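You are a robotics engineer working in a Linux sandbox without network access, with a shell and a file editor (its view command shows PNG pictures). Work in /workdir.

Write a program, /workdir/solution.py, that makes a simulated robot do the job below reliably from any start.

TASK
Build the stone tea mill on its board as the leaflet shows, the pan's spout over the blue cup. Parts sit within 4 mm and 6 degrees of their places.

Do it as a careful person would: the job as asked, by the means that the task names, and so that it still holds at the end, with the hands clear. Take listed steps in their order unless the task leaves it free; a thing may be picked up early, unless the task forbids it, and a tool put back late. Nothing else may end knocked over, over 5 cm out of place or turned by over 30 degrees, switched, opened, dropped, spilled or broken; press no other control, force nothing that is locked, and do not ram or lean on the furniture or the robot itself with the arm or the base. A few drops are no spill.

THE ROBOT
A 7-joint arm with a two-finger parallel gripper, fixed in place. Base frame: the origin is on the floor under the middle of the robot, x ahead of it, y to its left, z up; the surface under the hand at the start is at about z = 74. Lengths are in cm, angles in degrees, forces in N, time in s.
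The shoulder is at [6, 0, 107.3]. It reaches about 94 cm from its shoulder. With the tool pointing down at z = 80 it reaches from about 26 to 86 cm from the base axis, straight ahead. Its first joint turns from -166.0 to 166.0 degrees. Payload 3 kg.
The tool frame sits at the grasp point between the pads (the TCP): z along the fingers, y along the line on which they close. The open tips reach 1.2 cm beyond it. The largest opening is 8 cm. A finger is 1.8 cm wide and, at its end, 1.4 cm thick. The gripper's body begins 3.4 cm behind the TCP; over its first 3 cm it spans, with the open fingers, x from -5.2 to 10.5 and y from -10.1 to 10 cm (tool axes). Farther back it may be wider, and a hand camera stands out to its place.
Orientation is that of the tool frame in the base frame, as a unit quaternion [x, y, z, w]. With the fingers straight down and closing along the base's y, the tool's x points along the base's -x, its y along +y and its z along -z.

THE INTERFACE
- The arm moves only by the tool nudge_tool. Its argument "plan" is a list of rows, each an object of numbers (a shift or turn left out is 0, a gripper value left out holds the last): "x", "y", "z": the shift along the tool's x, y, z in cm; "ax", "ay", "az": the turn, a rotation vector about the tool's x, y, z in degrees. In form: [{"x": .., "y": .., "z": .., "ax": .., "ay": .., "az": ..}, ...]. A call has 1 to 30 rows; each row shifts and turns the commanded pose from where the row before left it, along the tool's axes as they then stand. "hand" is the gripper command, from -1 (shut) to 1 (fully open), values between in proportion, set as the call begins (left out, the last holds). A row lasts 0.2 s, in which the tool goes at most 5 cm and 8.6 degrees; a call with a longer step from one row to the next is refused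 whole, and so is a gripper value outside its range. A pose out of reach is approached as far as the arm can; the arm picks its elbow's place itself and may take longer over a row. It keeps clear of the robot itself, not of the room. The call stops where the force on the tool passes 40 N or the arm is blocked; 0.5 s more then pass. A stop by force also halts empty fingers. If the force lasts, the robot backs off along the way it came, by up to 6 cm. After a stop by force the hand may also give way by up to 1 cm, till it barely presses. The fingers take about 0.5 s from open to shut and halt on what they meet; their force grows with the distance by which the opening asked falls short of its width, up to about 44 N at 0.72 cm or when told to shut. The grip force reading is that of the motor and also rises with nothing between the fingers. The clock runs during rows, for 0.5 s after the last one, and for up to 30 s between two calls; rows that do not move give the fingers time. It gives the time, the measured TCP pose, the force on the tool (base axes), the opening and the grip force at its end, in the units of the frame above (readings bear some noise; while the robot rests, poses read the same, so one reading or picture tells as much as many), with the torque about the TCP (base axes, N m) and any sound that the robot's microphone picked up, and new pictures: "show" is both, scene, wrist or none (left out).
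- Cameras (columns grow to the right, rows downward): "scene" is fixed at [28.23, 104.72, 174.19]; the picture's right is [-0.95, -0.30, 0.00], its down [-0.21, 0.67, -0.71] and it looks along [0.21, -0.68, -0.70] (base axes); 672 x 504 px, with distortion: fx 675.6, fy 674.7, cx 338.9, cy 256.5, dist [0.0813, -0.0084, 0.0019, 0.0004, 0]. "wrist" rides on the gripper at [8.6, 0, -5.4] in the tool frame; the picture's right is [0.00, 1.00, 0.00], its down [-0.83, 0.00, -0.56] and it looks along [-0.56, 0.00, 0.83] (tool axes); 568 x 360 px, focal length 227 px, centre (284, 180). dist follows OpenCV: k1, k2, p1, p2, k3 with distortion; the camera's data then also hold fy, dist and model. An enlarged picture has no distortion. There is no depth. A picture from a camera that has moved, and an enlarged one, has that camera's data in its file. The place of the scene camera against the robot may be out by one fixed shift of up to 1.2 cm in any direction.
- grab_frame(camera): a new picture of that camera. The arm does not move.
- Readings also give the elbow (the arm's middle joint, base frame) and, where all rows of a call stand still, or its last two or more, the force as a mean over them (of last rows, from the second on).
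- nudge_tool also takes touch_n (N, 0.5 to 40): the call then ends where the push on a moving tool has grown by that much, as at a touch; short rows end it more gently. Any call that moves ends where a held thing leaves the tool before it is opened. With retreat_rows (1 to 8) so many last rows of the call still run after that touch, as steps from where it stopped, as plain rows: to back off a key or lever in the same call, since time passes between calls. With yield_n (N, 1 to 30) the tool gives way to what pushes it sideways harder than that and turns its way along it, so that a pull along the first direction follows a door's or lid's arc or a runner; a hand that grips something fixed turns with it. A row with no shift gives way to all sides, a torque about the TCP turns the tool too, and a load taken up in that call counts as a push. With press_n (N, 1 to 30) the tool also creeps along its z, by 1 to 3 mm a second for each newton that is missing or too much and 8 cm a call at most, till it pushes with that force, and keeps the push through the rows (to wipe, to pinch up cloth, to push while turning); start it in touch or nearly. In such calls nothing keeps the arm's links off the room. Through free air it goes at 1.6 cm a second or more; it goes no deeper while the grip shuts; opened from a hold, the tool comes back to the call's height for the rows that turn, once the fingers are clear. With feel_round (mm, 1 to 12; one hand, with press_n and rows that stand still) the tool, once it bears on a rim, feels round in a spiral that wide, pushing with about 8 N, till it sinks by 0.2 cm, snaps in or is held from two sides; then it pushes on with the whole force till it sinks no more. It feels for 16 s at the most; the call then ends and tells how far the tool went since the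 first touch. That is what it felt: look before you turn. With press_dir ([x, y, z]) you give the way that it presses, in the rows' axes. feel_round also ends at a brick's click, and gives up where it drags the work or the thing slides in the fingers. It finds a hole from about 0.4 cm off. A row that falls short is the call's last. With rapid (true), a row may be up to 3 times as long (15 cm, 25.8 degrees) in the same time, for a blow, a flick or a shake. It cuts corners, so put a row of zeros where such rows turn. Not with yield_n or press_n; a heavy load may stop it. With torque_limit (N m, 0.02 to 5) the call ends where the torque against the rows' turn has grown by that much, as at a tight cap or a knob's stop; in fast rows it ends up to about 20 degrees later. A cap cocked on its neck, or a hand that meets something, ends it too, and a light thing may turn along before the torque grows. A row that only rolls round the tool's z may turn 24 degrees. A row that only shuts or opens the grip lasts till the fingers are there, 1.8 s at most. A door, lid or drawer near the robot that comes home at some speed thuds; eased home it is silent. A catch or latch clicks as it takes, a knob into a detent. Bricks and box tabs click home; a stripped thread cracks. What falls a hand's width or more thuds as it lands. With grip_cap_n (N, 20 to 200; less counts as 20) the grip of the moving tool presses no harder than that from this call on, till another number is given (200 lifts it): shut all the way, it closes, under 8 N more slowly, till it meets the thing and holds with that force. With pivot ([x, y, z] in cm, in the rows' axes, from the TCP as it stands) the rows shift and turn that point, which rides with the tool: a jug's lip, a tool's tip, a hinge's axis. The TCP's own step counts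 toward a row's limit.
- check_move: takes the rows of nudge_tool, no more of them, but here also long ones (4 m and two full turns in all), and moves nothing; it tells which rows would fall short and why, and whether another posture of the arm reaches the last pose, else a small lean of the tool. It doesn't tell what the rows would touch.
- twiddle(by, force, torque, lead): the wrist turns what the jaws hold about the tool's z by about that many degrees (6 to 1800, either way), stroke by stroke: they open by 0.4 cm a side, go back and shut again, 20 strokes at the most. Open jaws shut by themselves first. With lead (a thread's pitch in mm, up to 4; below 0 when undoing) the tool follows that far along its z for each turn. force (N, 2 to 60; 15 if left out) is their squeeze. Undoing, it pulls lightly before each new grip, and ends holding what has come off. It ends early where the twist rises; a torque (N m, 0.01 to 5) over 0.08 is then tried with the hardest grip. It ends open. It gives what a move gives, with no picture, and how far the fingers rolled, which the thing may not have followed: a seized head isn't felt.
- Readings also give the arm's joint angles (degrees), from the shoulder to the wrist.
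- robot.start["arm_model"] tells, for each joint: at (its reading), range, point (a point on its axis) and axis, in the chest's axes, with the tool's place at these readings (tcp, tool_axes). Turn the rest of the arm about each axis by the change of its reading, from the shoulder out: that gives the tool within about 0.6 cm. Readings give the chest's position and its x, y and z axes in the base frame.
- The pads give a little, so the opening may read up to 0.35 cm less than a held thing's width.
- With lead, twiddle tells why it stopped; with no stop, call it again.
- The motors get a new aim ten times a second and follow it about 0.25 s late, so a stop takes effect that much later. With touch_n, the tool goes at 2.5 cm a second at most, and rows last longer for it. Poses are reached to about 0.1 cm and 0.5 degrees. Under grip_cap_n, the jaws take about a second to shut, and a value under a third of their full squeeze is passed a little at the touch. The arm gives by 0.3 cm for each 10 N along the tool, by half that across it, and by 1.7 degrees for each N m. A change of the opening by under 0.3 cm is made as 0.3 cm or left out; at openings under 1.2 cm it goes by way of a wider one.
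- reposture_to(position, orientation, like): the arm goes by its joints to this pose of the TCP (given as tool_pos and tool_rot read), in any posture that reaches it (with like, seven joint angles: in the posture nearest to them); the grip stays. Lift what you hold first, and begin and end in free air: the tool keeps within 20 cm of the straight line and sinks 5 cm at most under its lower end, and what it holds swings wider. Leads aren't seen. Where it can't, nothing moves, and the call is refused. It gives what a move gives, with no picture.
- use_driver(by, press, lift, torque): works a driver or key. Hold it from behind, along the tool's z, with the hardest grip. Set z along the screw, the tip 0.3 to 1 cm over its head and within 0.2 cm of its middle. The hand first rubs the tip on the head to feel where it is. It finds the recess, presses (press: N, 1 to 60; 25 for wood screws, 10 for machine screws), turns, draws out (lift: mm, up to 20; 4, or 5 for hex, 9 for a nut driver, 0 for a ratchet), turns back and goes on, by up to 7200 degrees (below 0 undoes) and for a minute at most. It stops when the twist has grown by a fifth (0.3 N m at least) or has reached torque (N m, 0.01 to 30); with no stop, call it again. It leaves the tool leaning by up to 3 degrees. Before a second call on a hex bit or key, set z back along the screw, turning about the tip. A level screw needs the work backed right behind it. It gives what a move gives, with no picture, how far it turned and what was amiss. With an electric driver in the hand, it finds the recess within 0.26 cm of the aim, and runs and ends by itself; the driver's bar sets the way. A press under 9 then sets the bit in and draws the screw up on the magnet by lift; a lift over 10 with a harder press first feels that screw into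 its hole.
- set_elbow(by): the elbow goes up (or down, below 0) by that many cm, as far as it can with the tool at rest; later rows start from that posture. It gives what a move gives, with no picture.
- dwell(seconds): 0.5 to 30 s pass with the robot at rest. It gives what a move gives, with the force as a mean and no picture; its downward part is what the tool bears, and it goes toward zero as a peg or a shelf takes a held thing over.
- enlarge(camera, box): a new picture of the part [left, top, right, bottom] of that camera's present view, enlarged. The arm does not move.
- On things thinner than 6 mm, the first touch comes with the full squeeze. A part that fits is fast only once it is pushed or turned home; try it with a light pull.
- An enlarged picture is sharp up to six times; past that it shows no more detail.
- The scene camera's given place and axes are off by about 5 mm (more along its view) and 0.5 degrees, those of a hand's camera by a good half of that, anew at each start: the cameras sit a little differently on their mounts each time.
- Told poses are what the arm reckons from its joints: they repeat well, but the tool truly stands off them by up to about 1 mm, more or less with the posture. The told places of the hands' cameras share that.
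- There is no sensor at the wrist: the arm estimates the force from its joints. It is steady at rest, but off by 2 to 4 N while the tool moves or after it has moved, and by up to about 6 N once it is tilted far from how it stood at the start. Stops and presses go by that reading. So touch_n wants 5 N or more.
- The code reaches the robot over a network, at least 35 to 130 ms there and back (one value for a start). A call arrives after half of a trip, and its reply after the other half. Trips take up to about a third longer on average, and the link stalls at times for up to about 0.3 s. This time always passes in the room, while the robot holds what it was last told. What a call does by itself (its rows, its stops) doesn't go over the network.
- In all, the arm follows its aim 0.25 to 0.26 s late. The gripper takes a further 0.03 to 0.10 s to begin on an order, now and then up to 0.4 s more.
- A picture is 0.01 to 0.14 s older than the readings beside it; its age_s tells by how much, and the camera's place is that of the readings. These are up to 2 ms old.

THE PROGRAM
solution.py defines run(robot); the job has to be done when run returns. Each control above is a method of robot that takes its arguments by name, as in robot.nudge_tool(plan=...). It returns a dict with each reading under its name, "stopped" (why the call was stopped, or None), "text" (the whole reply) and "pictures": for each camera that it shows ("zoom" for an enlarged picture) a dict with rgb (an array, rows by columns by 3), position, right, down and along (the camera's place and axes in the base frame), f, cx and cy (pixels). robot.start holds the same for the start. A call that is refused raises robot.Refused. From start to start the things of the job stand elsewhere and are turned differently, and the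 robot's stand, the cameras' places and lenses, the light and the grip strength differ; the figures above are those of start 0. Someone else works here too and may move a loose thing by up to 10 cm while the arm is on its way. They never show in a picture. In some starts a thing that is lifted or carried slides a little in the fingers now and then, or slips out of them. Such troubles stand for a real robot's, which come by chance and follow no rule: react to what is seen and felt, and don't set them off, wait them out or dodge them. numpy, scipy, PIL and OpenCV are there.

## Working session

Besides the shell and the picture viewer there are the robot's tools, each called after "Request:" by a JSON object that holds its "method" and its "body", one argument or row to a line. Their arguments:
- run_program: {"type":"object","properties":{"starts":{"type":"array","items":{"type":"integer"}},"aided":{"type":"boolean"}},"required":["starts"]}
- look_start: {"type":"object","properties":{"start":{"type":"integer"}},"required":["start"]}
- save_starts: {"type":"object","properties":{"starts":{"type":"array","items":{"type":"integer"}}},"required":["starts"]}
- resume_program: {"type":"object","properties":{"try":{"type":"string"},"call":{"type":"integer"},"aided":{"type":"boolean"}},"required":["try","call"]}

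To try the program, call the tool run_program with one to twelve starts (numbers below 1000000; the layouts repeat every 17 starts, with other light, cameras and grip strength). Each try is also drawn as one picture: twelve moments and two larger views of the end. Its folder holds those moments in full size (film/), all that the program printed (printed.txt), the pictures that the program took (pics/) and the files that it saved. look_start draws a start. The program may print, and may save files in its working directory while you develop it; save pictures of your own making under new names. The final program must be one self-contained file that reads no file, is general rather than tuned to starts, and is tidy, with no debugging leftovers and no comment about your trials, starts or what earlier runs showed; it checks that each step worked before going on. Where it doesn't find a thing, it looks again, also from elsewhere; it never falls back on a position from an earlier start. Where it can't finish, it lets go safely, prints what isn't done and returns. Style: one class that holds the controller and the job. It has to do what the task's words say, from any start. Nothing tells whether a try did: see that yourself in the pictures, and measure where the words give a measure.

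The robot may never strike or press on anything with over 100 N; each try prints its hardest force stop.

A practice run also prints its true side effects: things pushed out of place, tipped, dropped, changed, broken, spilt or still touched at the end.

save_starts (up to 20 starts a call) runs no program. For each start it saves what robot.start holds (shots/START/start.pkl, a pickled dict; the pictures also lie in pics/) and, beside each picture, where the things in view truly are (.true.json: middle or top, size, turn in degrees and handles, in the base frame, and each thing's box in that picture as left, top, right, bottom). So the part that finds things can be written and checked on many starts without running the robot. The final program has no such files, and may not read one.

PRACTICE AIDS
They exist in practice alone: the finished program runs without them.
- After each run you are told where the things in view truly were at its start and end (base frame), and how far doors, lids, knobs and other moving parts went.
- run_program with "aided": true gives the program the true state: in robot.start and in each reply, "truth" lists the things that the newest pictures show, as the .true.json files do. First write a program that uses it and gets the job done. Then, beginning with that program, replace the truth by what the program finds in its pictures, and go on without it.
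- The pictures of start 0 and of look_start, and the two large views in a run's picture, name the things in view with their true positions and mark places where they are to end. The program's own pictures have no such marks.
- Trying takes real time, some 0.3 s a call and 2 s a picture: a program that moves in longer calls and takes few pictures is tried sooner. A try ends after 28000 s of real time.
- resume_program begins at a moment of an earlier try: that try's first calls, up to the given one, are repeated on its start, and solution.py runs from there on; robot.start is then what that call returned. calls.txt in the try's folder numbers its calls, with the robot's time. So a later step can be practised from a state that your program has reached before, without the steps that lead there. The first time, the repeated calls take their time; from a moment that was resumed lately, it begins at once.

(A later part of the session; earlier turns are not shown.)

```bash
cd /workdir && cat mk.sh && wc -l src/* dev/wrap.py && cat src/a_geom.py src/b_things.py
```

```text
#!/bin/bash
# mk.sh [final | state.pkl]
cd /workdir
if [ "$1" = final ]; then cat src/?_*.py > solution.py
else { cat src/?_*.py; echo; echo "RESUME = '${1:+/workdir/$1}'"; cat dev/wrap.py; [ -n "$2" ] && cat $2; } > solution.py; fi
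python -m py_compile solution.py && wc -l solution.py
  197 src/a_geom.py
  150 src/b_things.py
  139 src/c_vision.py
  120 src/d_search.py
   92 src/e_room.py
  341 src/f_robot.py
   72 dev/wrap.py
 1111 total
"""Build the stone tea mill on its board, in the order of the leaflet.

Every thing is known by its shape.  The wrist camera, calibrated on the fingers
and the board, finds things by colour and measures them by their edges: on the
table, in the fingers and on the mill.  Each part is gripped where the hand has
room, measured again over its seat, put in by touch and then checked.
Lengths are in cm, angles in degrees, forces in N; poses are 4 x 4 matrices.
"""
from contextlib import suppress
from itertools import islice, product
from operator import itemgetter
from types import SimpleNamespace as Record

import cv2
import numpy as np
from scipy.spatial.transform import Rotation


# ---------------------------------------------------------------- poses

def frame(rot=None, pos=(0, 0, 0)):
    pose = np.eye(4)
    if rot is not None:
        pose[:3, :3] = rot
    pose[:3, 3] = pos
    return pose


def shift(x=0, y=0, z=0):
    return frame(pos=(x, y, z))


def turn(axis, degrees):
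    return frame(Rotation.from_euler(axis, degrees, degrees=True).as_matrix())


def inv(pose):
    return frame(pose[:3, :3].T, -pose[:3, :3].T @ pose[:3, 3])


def apply(pose, pts):
    return np.asarray(pts, float) @ pose[:3, :3].T + pose[:3, 3]


def from_twist(v):
    """The pose that a shift and a rotation vector stand for."""
    return frame(Rotation.from_rotvec(v[3:], degrees=True).as_matrix(), v[:3])


def to_twist(pose):
    return np.r_[pose[:3, 3], Rotation.from_matrix(pose[:3, :3]).as_rotvec(degrees=True)]


def apart(a, b):
    """Distance and angle between two poses."""
    v = to_twist(inv(a) @ b)
    return np.linalg.norm(v[:3]), np.linalg.norm(v[3:])


def wrap(angle, low=-180):
    return (angle - low) % 360 + low


def heading(v):
    return np.degrees(np.arctan2(v[1], v[0]))


def yaw_of(pose):
    """The turn about the vertical that is left when the lean is taken out."""
    return heading((pose[0, 0] + pose[1, 1], pose[1, 0] - pose[0, 1]))


def lean_of(pose):
    return np.degrees(np.arccos(np.clip(pose[2, 2], -1, 1)))


def unit(v):
    return v / (np.linalg.norm(v, axis=-1, keepdims=True) + 1e-9)


# ---------------------------------------------------------------- shapes

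def lathe(*profile, at=(0, 0)):
    """A turned body from (radius, height) pairs, bottom up."""
    r, z = np.array(profile, float).T
    return Record(r=r, z=z, at=at,
                  lo=np.r_[np.subtract(at, r.max()), z[0]], hi=np.r_[np.add(at, r.max()), z[-1]])


def block(*limits, slope=0):
    """A box from its x, y and z limits; its front may slope back."""
    lo, hi = np.sort(np.array(limits, float), axis=1).T
    return Record(r=None, lo=lo, hi=hi, slope=slope)


def outside(bodies, pts):
    """Roughly how far points lie outside of a set of bodies; negative inside."""
    x, y, z = np.moveaxis(pts, -1, 0)
    gap = np.full(x.shape, np.inf)
    for body in bodies:
        if body.r is None:
            side = np.maximum(np.maximum(body.lo[0] - x, x - body.hi[0]),
                              np.maximum(body.lo[1] + body.slope * z - y, y - body.hi[1]))
        else:
            side = np.hypot(x - body.at[0], y - body.at[1]) - np.interp(z, body.z, body.r)
        gap = np.minimum(gap, np.maximum(side, np.maximum(body.lo[2] - z, z - body.hi[2])))
    return gap


def outside_shape(shape, pts):
    return np.maximum(outside(shape.solid, pts), -outside(shape.hollow, pts))


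def ring(radius, z, at=(0, 0), span=(0, 360)):
    """Edge points (place and direction) round a level circle."""
    a = np.radians(np.linspace(*span, int(np.clip(30 * radius, 20, 80)), endpoint=False))
    c, s = np.cos(a), np.sin(a)
    return np.c_[at[0] + radius * c, at[1] + radius * s, z + 0 * a, -s, c, 0 * a]


def line(a, b):
    """Edge points (place and direction) along a straight edge, short of its ends."""
    a, b = np.array(a, float), np.array(b, float)
    count = int(np.clip(np.linalg.norm(b - a) / 0.22, 5, 40))
    share = np.linspace(0.1, 0.9, count)[:, None]
    return np.c_[a + share * (b - a), unit(b - a) + 0 * share]


def loop(*corners):
    return np.vstack([line(a, b) for a, b in zip(corners, corners[1:] + corners[:1])])


def rectangle(x0, x1, y0, y1, z):
    return loop((x0, y0, z), (x1, y0, z), (x1, y1, z), (x0, y1, z))


def lattice(lo, hi, step):
    axes = [np.linspace(a, b, int(np.ceil((b - a) / step)) + 1) for a, b in zip(lo, hi)]
    return np.stack(np.meshgrid(*axes, indexing='ij'), -1).reshape(-1, len(axes))


def make_shape(solid, edges, hollow=(), tint=None):
    """Solid bodies less hollow ones, with the edges and the tint that show in a picture."""
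    lo = np.min([body.lo for body in solid], axis=0)
    hi = np.max([body.hi for body in solid], axis=0)
    return Record(solid=solid, hollow=hollow, edges=np.vstack([np.zeros((0, 6)), *edges]),
                  tint=tint, lo=lo, hi=hi, middle=(lo + hi) / 2, radius=np.linalg.norm(hi - lo) / 2,
                  skin=None, round=all(body.r is not None for body in solid))


def bulk_of(shape):
    """Points that fill a shape, its hollows too."""
    pts = lattice(shape.lo + 0.01, shape.hi - 0.01, shape.radius / 20)
    return pts[outside(shape.solid, pts) < 0]


def skin_of(shape):
    """Points that cover the surface of a shape."""
    if shape.skin is None:
        step = max(0.2, shape.radius / 70)
        pts = lattice(shape.lo, shape.hi, step)
        shape.skin = pts[np.abs(outside_shape(shape, pts)) < 0.55 * step]
    return shape.skin


def contour(body, eye):
    """Edge points where the curved side of a turned body leaves the sight of an eye."""
    r, z = np.r_[0, body.r, 0], np.r_[body.z[0], body.z, body.z[-1]]
    dr, dz = np.diff(r), np.diff(z)
    reach, bearing = np.hypot(*eye[:2]) + 1e-9, np.arctan2(eye[1], eye[0])
    limit = (r[:-1] * dz + (eye[2] - z[:-1]) * dr) / (reach * np.maximum(dz, 1e-9))
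    edges = [np.zeros((0, 6))]
    for i in np.flatnonzero((np.abs(limit) < 1) & (dz > 0.6)):
        for a in bearing + np.arccos(limit[i]) * np.array([-1, 1]):
            edges.append(line(*[(r[j] * np.cos(a), r[j] * np.sin(a), z[j]) for j in (i, i + 1)]))
    for i in range(1, len(r) - 1):
        rim = ring(r[i], z[i])
        facing = rim[:, :2] @ eye[:2] / (r[i] * reach)
        edges.append(rim[(facing > limit[i - 1]) != (facing > limit[i])])
    return np.vstack(edges)


def hidden(shape, pts, eye):
    """Which points a shape hides from an eye, all in the shape's frame."""
    ray = unit(eye - pts)
    with np.errstate(divide='ignore', invalid='ignore'):
        ends = np.stack([(shape.lo - pts) / ray, (shape.hi - pts) / ray])
    first = np.maximum(ends.min(0).max(1), 0.12)
    last = np.minimum(ends.max(0).min(1), np.linalg.norm(eye - pts, axis=1))
    cut = last > first
    if cut.any():
        along = first[cut, None] + np.linspace(0, 1, 60) ** 1.5 * (last - first)[cut, None]
        probes = pts[cut, None] + along[..., None] * ray[cut, None]
        cut[cut] = (outside_shape(shape, probes) < -0.03).any(1)
    return cut


# ---------------------------------------------------------------- the things

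TABLE = 74.0
# Tints, as warmth and greenness against the table's.
PALE, DARK, GREY, COPPER, RED = (0, 0.1), (-0.02, -0.17), (-0.34, -0.01), (0.35, -0.17), (0.46, -0.55)

CORNERS = [(4, 4), (-4, 4), (4, -4), (-4, -4)]     # of the legs, about the mill's axis
MILL_AT, CUP_AT, BRUSH_AT = (-5.75, 0), (5.05, 0), (9.95, 4.2)
LEGS_AT = [(MILL_AT[0] + x, y) for x, y in CORNERS]
RACK_HOLES = [(-10, 0.8), (-6, 0.8), (-2, 0.8), (2, 0.8), (6, 0.6), (10, 0.8)]
SOCKET_Z, SOCKET_DEPTH, CRANK_TIP = 2.1, 2.3, 5.22

BOARD = make_shape(
    [block((-12.25, 12.25), (-6.5, 6.5), (0, 2.4))],
    [rectangle(-12.24, 12.24, -6.49, 6.49, 2.35), rectangle(-12.25, 12.25, -6.5, 6.5, 0.03),
     ring(2.3, 2.4, CUP_AT)]
    + [ring(r, z, at) for at in LEGS_AT + [BRUSH_AT] for r, z in ((0.86, 2.4), (0.735, 2.28))],
    [lathe((0.735, 1), (0.735, 2.28), (0.86, 2.4), (0.86, 3), at=at) for at in LEGS_AT + [BRUSH_AT]]
    + [lathe((2.2, 1.6), (2.3, 2.4), (2.3, 3), at=CUP_AT)], tint=DARK)
RACK = make_shape(
    [block((-12.2, 12.2), (-2.2, 2.2), (0, 2))],
    [rectangle(-12.2, 12.2, -2.17, 2.17, 1.95), rectangle(-12.2, 12.2, -2.2, 2.2, 0.03)]
    + [ring(r, 2, (x, 0)) for x, r in RACK_HOLES],
    [lathe((r, 0.6), (r, 3), at=(x, 0)) for x, r in RACK_HOLES], tint=DARK)
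LEAFLET = make_shape(
    [block((-21, 21), (-10, 10), (0, 26.5), slope=0.6)],
    [loop((-21.1, -9.8, 0.45), (21.1, -9.8, 0.45), (21.1, 5.85, 26.5), (-21.1, 5.85, 26.5))], tint=GREY)
LEG = make_shape(
    [lathe((0.56, 0), (0.7, 0.25), (0.7, 1.299), (1.155, 1.3), (1.155, 7.3), (0.7, 7.301),
           (0.7, 8.35), (0.56, 8.6))],
    [ring(1.155, 1.3), ring(1.155, 7.3), ring(0.7, 1.3), ring(0.7, 7.3),
     ring(0.56, 0), ring(0.56, 8.6)], tint=PALE)
SEAT = make_shape(
    [lathe((0.9, 1.4), (0.9, 3.3), (0.72, 3.6)), block((-5.6, 5.6), (-5.6, 5.6), (0, 1.4))],
    [rectangle(-5.59, 5.59, -5.59, 5.59, 1.35), rectangle(-5.6, 5.6, -5.6, 5.6, 0.03),
     ring(0.9, 1.4), ring(0.72, 3.6)]
    + [ring(r, z, at) for at in CORNERS for r, z in ((0.89, 1.4), (0.735, 1.24))],
    [lathe((0.735, -1), (0.735, 1.24), (0.89, 1.4), (0.89, 2), at=at) for at in CORNERS], tint=DARK)
CUP = make_shape(
    [lathe((1.93, 0), (2.3, 2.4), (2.81, 4.95))],
    [ring(2.81, 4.95), ring(2.57, 4.95)],
    [lathe((1.7, 0.5), (2.57, 4.95), (2.57, 6))], tint=GREY)
PAN = make_shape(
    [lathe((6.82, 0), (6.82, 2.1)), block((0, 9.8), (-1.35, 1.35), (0, 2.1))],
    [ring(6.62, 0.38, span=(12, 348)), ring(0.93, 0.4), line((9.8, -1.15, 0.38), (9.8, 1.15, 0.38))]
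    + [line((6.8, side * y, z), (9.8, side * y, z)) for side in (-1, 1)
       for y, z in ((1.35, 0), (1.35, 2.1), (1.15, 0.38))]
    + [line((9.8, y, 0), (9.8, y, 2.1)) for y in (-1.35, 1.35)],
    [lathe((6.62, 0.4), (6.62, 3)), lathe((0.93, -1), (0.93, 1)),
     block((0, 11), (-1.15, 1.15), (0.4, 3))], tint=COPPER)
BED = make_shape(
    [lathe((4.5, 0.1), (4.5, 3.18), (1.34, 3.181), (1.34, 5.38), (1.11, 5.7))],
    [ring(4.5, 3.18), ring(1.34, 3.2), ring(1.11, 5.7)], tint=GREY)
RUNNER = make_shape(
    [lathe((4.5, 0.15), (4.5, 3.98), (4.3, 4.2))],
    [ring(1.65, 4.2), ring(1.45, 4.0),
     loop(*[(4.46, y, SOCKET_Z + z) for y, z in ((-0.62, -0.62), (0.62, -0.62),
                                                 (0.62, 0.62), (-0.62, 0.62))])],
    [lathe((1.45, -1), (1.45, 4.0), (1.65, 4.2), (1.65, 5))], tint=GREY)
CRANK = make_shape(
    [block((-1.28, 1.42), (-1.1, 1.1), (0, 1.2)), block((0, CRANK_TIP), (-0.6, 0.6), (0, 1.2))],
    [ring(0.51, 1.08)]
    + [line((x0, side * y0, z), (x1, side * y1, z)) for z in (0.02, 1.17) for side in (-1, 1)
       for x0, y0, x1, y1 in ((-1.28, 0, -1.28, 1.1), (-1.28, 1.09, 1.42, 1.09),
                              (1.42, 0.6, 4.95, 0.6), (CRANK_TIP, 0, CRANK_TIP, 0.45))],
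    [lathe((0.51, -1), (0.51, 1.08), (0.62, 1.2), (0.62, 2))], tint=PALE)
HANDLE = make_shape(
    [lathe((0.35, 0), (0.44, 0.15), (0.44, 1.199), (0.79, 1.2), (0.935, 4.0), (0.845, 5.18),
           (0.505, 5.6))],
    [ring(0.79, 1.2), ring(0.505, 5.6)], tint=RED)
HOPPER = make_shape(
    [lathe((1.22, 0), (1.38, 0.2), (1.38, 1.199), (2.0, 1.2), (2.8, 2.42), (2.8, 3.57))],
    [ring(2.8, 3.57), ring(2.56, 3.57), ring(2.55, 2.52), ring(1.08, 1.37)],
    [lathe((1.08, -1), (1.08, 1.37), (2.55, 2.52), (2.56, 4))], tint=PALE)
BRUSH = make_shape(
    [lathe((0.55, 0), (0.65, 0.2), (0.65, 5.97), (0.72, 5.971), (0.72, 7.2), (1.21, 9.6),
           (0.92, 10.3))],
    [ring(0.72, 5.97), ring(0.72, 7.2), ring(0.92, 10.3)], tint=PALE)


def make_part(shape, on, home, entry, hold, width, gap, faces=0, spins=range(0, 360, 10),
              way=(0, 0, -1), squeeze=200, push=12):
    """How a part goes onto the mill and how it is held.

    on, home:    the thing that takes it, and its pose in that thing's frame
    way, entry:  the direction in which it goes in, and how deep;  push: how hard at most
    faces:       how many turns of it look alike (0: all)
    hold, spins: the grasp point in it, and how that may be turned about its axis
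    width, gap:  the opening of the fingers on it and round it;  squeeze: their force
    """
    return Record(shape=shape, on=on, home=home, entry=entry, hold=hold, width=width, gap=gap,
                  faces=faces, spins=spins, way=np.array(way), squeeze=squeeze, push=push)


PARTS = {           # in the leaflet's order
    **{f'leg {i + 1}': make_part(LEG, 'board', shift(*at, 1.1), 1.3, (0, 0, 6.3), 2.3, 4.2)
       for i, at in enumerate(LEGS_AT)},
    'seat': make_part(SEAT, 'board', shift(*MILL_AT, 8.4), 1.3, (0, 0, 2.8), 1.8, 3.6, faces=4),
    'cup': make_part(CUP, 'board', shift(*CUP_AT, 1.6), 0.8, (0, 0, 4.3), 5.6, 7.2, squeeze=25),
    'pan': make_part(PAN, 'seat', shift(z=1.4), 2.2, (0, 6.68, 1.7), 0.25, 1.8, faces=1,
                     spins=range(-50, 240, 10)),
    'bed stone': make_part(BED, 'pan', shift(z=0.4), 1.8, (0, 0, 4.6), 2.7, 4.6),
    'runner stone': make_part(RUNNER, 'bed stone', shift(z=3.2) @ turn('z', -90), 2.5,
                              (0, 2.8, 3.9), 3.35, 4.3, faces=1),
    'crank arm': make_part(CRANK, 'runner stone',
                           shift(4.5 - SOCKET_DEPTH + CRANK_TIP, 0, SOCKET_Z - 0.6) @ turn('z', 180),
                           SOCKET_DEPTH, (0, 0, 1.35), 2.2, 3.6, faces=1, spins=[0], way=(1, 0, 0),
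                           push=6),
    'crank handle': make_part(HANDLE, 'crank arm', shift(), 1.2, (0, 0, 3.8), 1.85, 3.4, push=7),
    'hopper': make_part(HOPPER, 'runner stone', shift(z=3), 1.2, (0, 0, 3.1), 5.6, 7.2, squeeze=25),
    'brush': make_part(BRUSH, 'board', shift(*BRUSH_AT, 1), 1.4, (0, 0, 7.3), 1.6, 3.8),
}
SHAPES = {'board': BOARD, 'leaflet': LEAFLET, 'rack': RACK,
          **{name: part.shape for name, part in PARTS.items()}}


# ---------------------------------------------------------------- the hand

DOWN = turn('y', 180)                   # the tool pointing down, its camera looking along +x
MOUNT = shift(8.6, 0, -5.5) @ turn('y', -34.22) @ turn('z', 90)      # the told camera
WRIST_F, WRIST_SIZE = 226.8, np.array([568, 360])
SHOULDER, REACH = np.array([6, 0, 107.3]), 70       # the reach is that of the wrist
YAW_RANGE = (-108, 198)                 # of the tool against the arm's direction
BODY = [block((-2.2, 2.2), (-10.2, 10.2), (-5, -3.4)),
        block((-3.2, 3.2), (-10.4, 10.4), (-12, -5)),
        block((-5.3, 0), (-3, 3), (-10, -4.6)),
        block((6.7, 10.6), (-1.9, 1.9), (-9, -4.4)),
        block((0, 9), (-1.2, 1.2), (-12, -7)),
        block((-5.5, 5.5), (-5.5, 5.5), (-30, -10.5))]


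def fingers(opening):
    """The two fingers at an opening, as boxes in the tool's frame."""
    return [block((-half, half), side * (opening / 2 + np.array(depths)), heights)
            for side in (-1, 1)
            for half, depths, heights in ((0.92, (0, 1.35), (-0.7, 1.1)),
                                          (1.1, (0.45, 2.0), (-1.5, -0.6)),
                                          (1.1, (0.9, 2.7), (-3.4, -1.5)))]


def hull(bodies, step):
    """Points on the faces of some boxes."""
    grids = [lattice(body.lo, body.hi, step) for body in bodies]
    return np.vstack([pts[outside([body], pts) > -1e-6] for body, pts in zip(bodies, grids)])


BODY_POINTS = np.vstack([hull(BODY[:-1], 1), hull(BODY[-1:], 2)])
WRIST_POINTS = np.array([(6.3 * np.cos(a), y, -6.3 * np.sin(a))
                         for a in np.linspace(0, np.pi, 15) for y in np.linspace(-9, 9, 13)])
PALM = make_shape([block((-2, 2), (-10, 10), (-10, -3.5))], [])
```

```bash
cd /workdir && cat src/c_vision.py src/d_search.py
```

```text
# ---------------------------------------------------------------- measuring in pictures

OPPONENT = np.array([[1 / 3, 0.8, -1], [1 / 3, 0, 2], [1 / 3, -0.8, -1]], np.float32)


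def view_from(tool, mount, opening):
    """What the wrist camera takes in at a pose of the tool."""
    return Record(tool=tool, pose=tool @ mount, f=WRIST_F, size=WRIST_SIZE, centre=WRIST_SIZE / 2,
                  hand=[(make_shape(fingers(opening), []), tool), (PALM, tool)])


def make_view(picture, mount, opening):
    """A wrist picture as brightness, warmth and greenness, with its gradients and place."""
    axes = np.column_stack([picture['right'], picture['down'], picture['along']])
    camera = frame(Rotation.from_matrix(axes).as_matrix(), picture['position'])
    view = view_from(camera @ inv(MOUNT), mount, opening)
    rgb = np.asarray(picture['rgb'], np.float32)
    view.size, view.f = np.array(rgb.shape[1::-1]), picture['f']
    view.centre = np.array([picture['cx'], picture['cy']]) - 0.5
    view.colour = np.log(cv2.GaussianBlur(rgb, (0, 0), 1.0) + 25) @ OPPONENT
    view.gx, view.gy = (cv2.Sobel(view.colour, cv2.CV_32F, *way, scale=1 / 8)
                        for way in ((1, 0), (0, 1)))
    view.noise = float(np.median(np.sqrt((view.gx ** 2 + view.gy ** 2).sum(2))))
    return view


def project(view, pts):
    """Pixels and depths of points."""
    local = apply(inv(view.pose), pts)
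    depth = np.maximum(local[..., 2], 1e-3)
    return local[..., :2] / depth[..., None] * view.f + view.centre, depth


def in_picture(view, pixels, border=3):
    return ((pixels > border) & (pixels < view.size - 1 - border)).all(-1)


def sample(image, pixels):
    pixels = pixels.astype(np.float32)
    return cv2.remap(image, pixels[..., 0], pixels[..., 1], cv2.INTER_LINEAR)


def in_sight(view, pts, things):
    """Which points show in a view past the hand and some (shape, pose) pairs."""
    seen = in_picture(view, project(view, pts)[0])
    for shape, pose in things + view.hand:
        if seen.any():
            back = inv(pose)
            seen[seen] = ~hidden(shape, apply(back, pts[seen]), apply(back, view.pose[:3, 3]))
    return seen


def edges_in_sight(view, shape, pose, others):
    edges = shape.edges
    if shape.solid[0].r is not None:
        edges = np.vstack([edges, contour(shape.solid[0], apply(inv(pose), view.pose[:3, 3]))])
    return edges[in_sight(view, apply(pose, edges[:, :3]), [(shape, pose)] + others)]


def match_edges(view, pose, edges, tolerance):
    """Pair edge points with the nearest clear edges of a picture.

    Gives the points, the direction in which the picture measures each of them,
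    how far each is off that way, and how good each match is (0 to 1).
    """
    pts = apply(pose, edges[:, :3])
    pixels, depth = project(view, pts)
    along = unit(project(view, pts + 0.01 * edges[:, 3:] @ pose[:3, :3].T)[0] - pixels)
    across = along[:, ::-1] * (-1, 1)
    scale = view.f / depth
    width = np.maximum(tolerance * scale, 0.7)
    reach = int(min(2.5 * np.median(width), 45)) + 2
    steps = np.arange(-reach, reach + 1.0)
    track = pixels[:, None] + steps[:, None] * across[:, None]
    gx, gy = (sum(sample(g, track + k * along[:, None]) for k in (-2, 0, 2)) / 3
              for g in (view.gx, view.gy))
    rise, askew = (np.linalg.norm(gx * way[:, None, :1] + gy * way[:, None, 1:], axis=2)
                   for way in (across, along))
    before, here, after = rise[:, :-2], rise[:, 1:-1], rise[:, 2:]
    peak = (here > before) & (here >= after) & (here > 2 * askew[:, 1:-1])
    at = steps[1:-1] + peak * 0.5 * (before - after) / np.minimum(before - 2 * here + after, -1e-9)
    clear = peak * here ** 2 / (here ** 2 + (3 * view.noise + 0.006) ** 2)
    score = clear * np.exp(-0.5 * (at / width[:, None]) ** 2)
    best = np.arange(len(pts)), score.argmax(1)
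    slope = -(across * (pixels - view.centre)).sum(1) / view.f
    return pts, np.c_[across, slope] @ view.pose[:3, :3].T, at[best] / scale, score[best]


def leverage(axes, pts, ways):
    """How far a twist of a frame moves points along given directions."""
    ways = ways @ axes[:3, :3]
    return np.c_[ways, np.radians(np.cross(apply(inv(axes), pts), ways))]


def fit(shape, pose, views, slack, others=(), axes=None, reach=0.5, finest=0.03):
    """Move a shape from a guessed pose onto its edges in some views.

    slack tells how far it may be off along and about the axes (level ones through
    its middle, unless given), reach how far the edges are sought at first.
    Gives the pose, the share of its edges found (quality) and how many show (count).
    """
    if axes is None:
        axes = frame(pos=apply(pose, shape.middle))
    stiffness = 1 / np.maximum(slack, 1e-4) ** 2
    local, moved = inv(axes) @ pose, np.zeros(6)
    rounds = int(np.ceil(np.log(reach / finest) / np.log(1.45))) + 1
    for i, tolerance in enumerate([*np.geomspace(reach, finest, rounds), finest, finest]):
        if i in (0, rounds // 2 + 1):
            shown = [(view, edges_in_sight(view, shape, pose, list(others))) for view in views]
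        matches = [match_edges(view, pose, edges, tolerance)
                   for view, edges in shown if len(edges) > 5]
        if not matches:
            return Record(pose=pose, quality=0.0, count=0)
        pts, ways, off, score = (np.concatenate(column) for column in zip(*matches))
        rows = leverage(frame(axes[:3, :3], apply(axes, moved[:3])), pts, ways)
        weight = score / (0.1 ** 2 + tolerance ** 2)
        moved += np.linalg.solve(rows.T @ (rows * weight[:, None]) + np.diag(stiffness),
                                 rows.T @ (weight * off) - stiffness * moved)
        pose = axes @ from_twist(moved) @ local
    return Record(pose=pose, quality=float(score.mean()), count=len(score))


def calibrate(views, board, others):
    """The camera's true place on the tool and the board's pose, from views of the board."""
    mount = MOUNT
    stiffness = np.diag(1 / np.array([1, 1, 1, 1, 1, 1, 2, 2, 1e-3, 1e-3, 1e-3, 5]) ** 2)
    for tolerance in (0.6, 0.5, 0.4, 0.3, 0.2, 0.15, 0.1, 0.08, 0.06, 0.05, 0.04, 0.04):
        normal, pull = stiffness.copy(), np.zeros(12)
        for view in views:
            view.pose = view.tool @ mount
            edges = edges_in_sight(view, BOARD, board, others)
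            if len(edges) > 5:
                pts, ways, off, score = match_edges(view, board, edges, tolerance)
                rows = np.c_[-leverage(view.pose, pts, ways), leverage(board, pts, ways)]
                normal += rows.T @ (rows * score[:, None]) / 0.1 ** 2
                pull += rows.T @ (score * off) / 0.1 ** 2
        step = np.linalg.solve(normal, pull)
        mount, board = mount @ from_twist(step[:6]), board @ from_twist(step[6:])
    return mount, board
# ---------------------------------------------------------------- finding things

SWEEP = ((36, (-36, 0, 36)), (53, (46, 23, 0, -23, -46)), (69, (-42, -21, 0, 21, 42)))
SEARCH_ORDER = ['rack', 'seat', 'pan', 'runner stone', 'bed stone', 'cup', 'crank handle', 'brush',
                'hopper', 'leg 1', 'leg 2', 'leg 3', 'leg 4', 'crank arm']


def table_colour(views):
    """The commonest warm colour in some views."""
    pixels = np.vstack([view.colour[::6, ::6, 1:].reshape(-1, 2) for view in views])
    pixels = pixels[pixels[:, 0] > 0.08]
    colour = np.median(pixels, axis=0)
    for width in (0.1, 0.06, 0.06):
        colour = np.median(pixels[np.abs(pixels - colour).max(1) < width], axis=0)
    return colour


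def sharpness(view, pts):
    """Pixels to the centimetre at some points; nought outside of the picture."""
    distance = np.linalg.norm(pts - view.pose[:3, 3], axis=-1)
    return in_picture(view, project(view, pts)[0]) * view.f / distance


def tint_map(views, colour, tint, pts):
    """How much of a tint (0 to 1) a grid of points shows, taken over all views."""
    total, weights, metric = 0, 1e-9, np.array([1, 3])
    for view in views:
        off = (sample(view.colour, project(view, pts)[0])[..., 1:] - colour - tint) * metric
        share = 1.1 - 1.1 * np.linalg.norm(off, axis=-1) / np.linalg.norm(metric * tint)
        weight = sharpness(view, pts) ** 3
        total, weights = total + weight * share.clip(0, 1), weights + weight
    return (total / weights).astype(np.float32)


def guesses(shape, rest, views, colour, centre, reach):
    """Poses round a place, likeliest first, where the tint fits a shape at rest."""
    bulk = apply(rest, bulk_of(shape))
    share, levels = np.histogram(bulk[:, 2], 6)
    level = np.average(levels[1:] + levels[:-1], weights=(share / share.max()) ** 4) / 2
    if shape is LEAFLET:
        level = TABLE + 0.5         # only its foot stands out against the table
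    middle = np.r_[(bulk.min(0) + bulk.max(0))[:2] / 2, 0]
    span = np.linalg.norm((bulk - middle)[:, :2], axis=1).max()
    rest, cell = shift(*-middle) @ rest, 0.35 if span < 10 else 0.6

    def grid(half):
        ticks = cell * np.arange(-(half // cell), half // cell + 1)
        return np.dstack([*np.meshgrid(ticks, ticks), np.full((len(ticks),) * 2, level)])

    pts, around = grid(reach + span + 2) + (*centre[:2], 0), grid(span + 2)
    shown = tint_map(views, colour, shape.tint, pts)
    best, yaws = np.zeros(shown.shape), np.zeros(shown.shape)
    all_round = shape.round and abs(rest[2, 2]) > 0.99
    for yaw in [0] if all_round else range(0, 360, 6):
        gap = outside(shape.solid, apply(inv(turn('z', yaw) @ rest), around))
        inner, outer = gap < 0, (gap > 0.7) & (gap < 2)
        score = cv2.filter2D(shown, -1, inner / inner.sum() - outer / outer.sum())
        yaws[score > best], best = yaw, np.maximum(best, score)
    best[np.linalg.norm(pts[..., :2] - centre[:2], axis=-1) > reach] = 0
    while best.max() > 0.1:
        at = np.unravel_index(best.argmax(), best.shape)
        place = shift(*pts[at][:2]) @ turn('z', yaws[at])
        ends = [0] if all_round else [0, 180]
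        yield best[at], [place @ turn('z', end) @ rest for end in ends]
        best[np.linalg.norm(pts - pts[at], axis=-1) < np.clip(span, 1.5, 6)] = 0


def overlaps(shape, pose, others):
    """Whether a shape lies where something else is known to be; a peg may stand in the rack."""
    pts = apply(pose, bulk_of(shape)[::7])
    return any((outside(other.solid, apply(inv(place), pts)) < 0).mean() > 0.17
               for other, place in others if not (other is RACK and shape.round))


def swept(pose, pts):
    """Points of a shape at every whole degree of a turn about its axis."""
    return np.stack([apply(pose @ turn('z', yaw), pts) for yaw in range(360)])


def face_spout(pose, views, colour):
    """The pan's pose, turned to where its spout shows."""
    spout = lattice((8, -1.5, 1), (9.6, 1.5, 1), 0.2)
    return pose @ turn('z', tint_map(views, colour, COPPER, swept(pose, spout)).mean(1).argmax())


def face_socket(pose, view, others):
    """The runner's pose, turned to where a view shows its socket, or None."""
    mouth = swept(pose, lattice((4.5, -0.5, SOCKET_Z - 0.3), (4.5, 0.5, SOCKET_Z + 0.5), 0.1))
    light = sample(view.colour, project(view, mouth)[0])[..., 0].mean(1)
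    middle = mouth.mean(1)
    facing = (unit(middle - apply(pose, (0, 0, SOCKET_Z))) * unit(view.pose[:3, 3] - middle)).sum(1)
    seen = (facing > 0.15) & in_sight(view, middle, others)
    dark = np.minimum(np.roll(light, 16), np.roll(light, -16)) - light
    dark *= seen & np.roll(seen, 16) & np.roll(seen, -16)
    return pose @ turn('z', dark.argmax()) if dark.max() > 0.15 else None


def search(shape, rests, views, colour, centre, reach, others):
    """The best match of a shape near a place, or None: by tint first, then by edges."""
    best, slack = None, np.array([1, 1, 0.5 if shape.round else 0.05, 0.01, 0.01, 5])
    for rest in rests:
        free = (guess for guess in guesses(shape, rest, views, colour, centre, reach)
                if not overlaps(shape, guess[1][0], others))
        for tint, poses in islice(free, 8):
            middle = apply(poses[0], shape.middle)
            near = sorted(views, key=lambda view: -sharpness(view, middle))[:int(5 + shape.radius)]
            if shape is PAN:
                poses = [face_spout(fit(shape, poses[0], near, slack, reach=1).pose, near, colour)]
            if shape is LEAFLET:
                poses = [pose for pose in poses if pose[:2, 1] @ pose[:2, 3] > 0]
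            for pose in poses:
                found = fit(shape, pose, near, slack, others,
                            reach=max(0.7, shape.radius / 15), finest=0.1)
                found.tint, found.merit = tint, found.quality * tint ** 0.5
                if (found.count > 30 and (best is None or found.merit > best.merit)
                        and not overlaps(shape, found.pose, others)):
                    best = found
    return best
```

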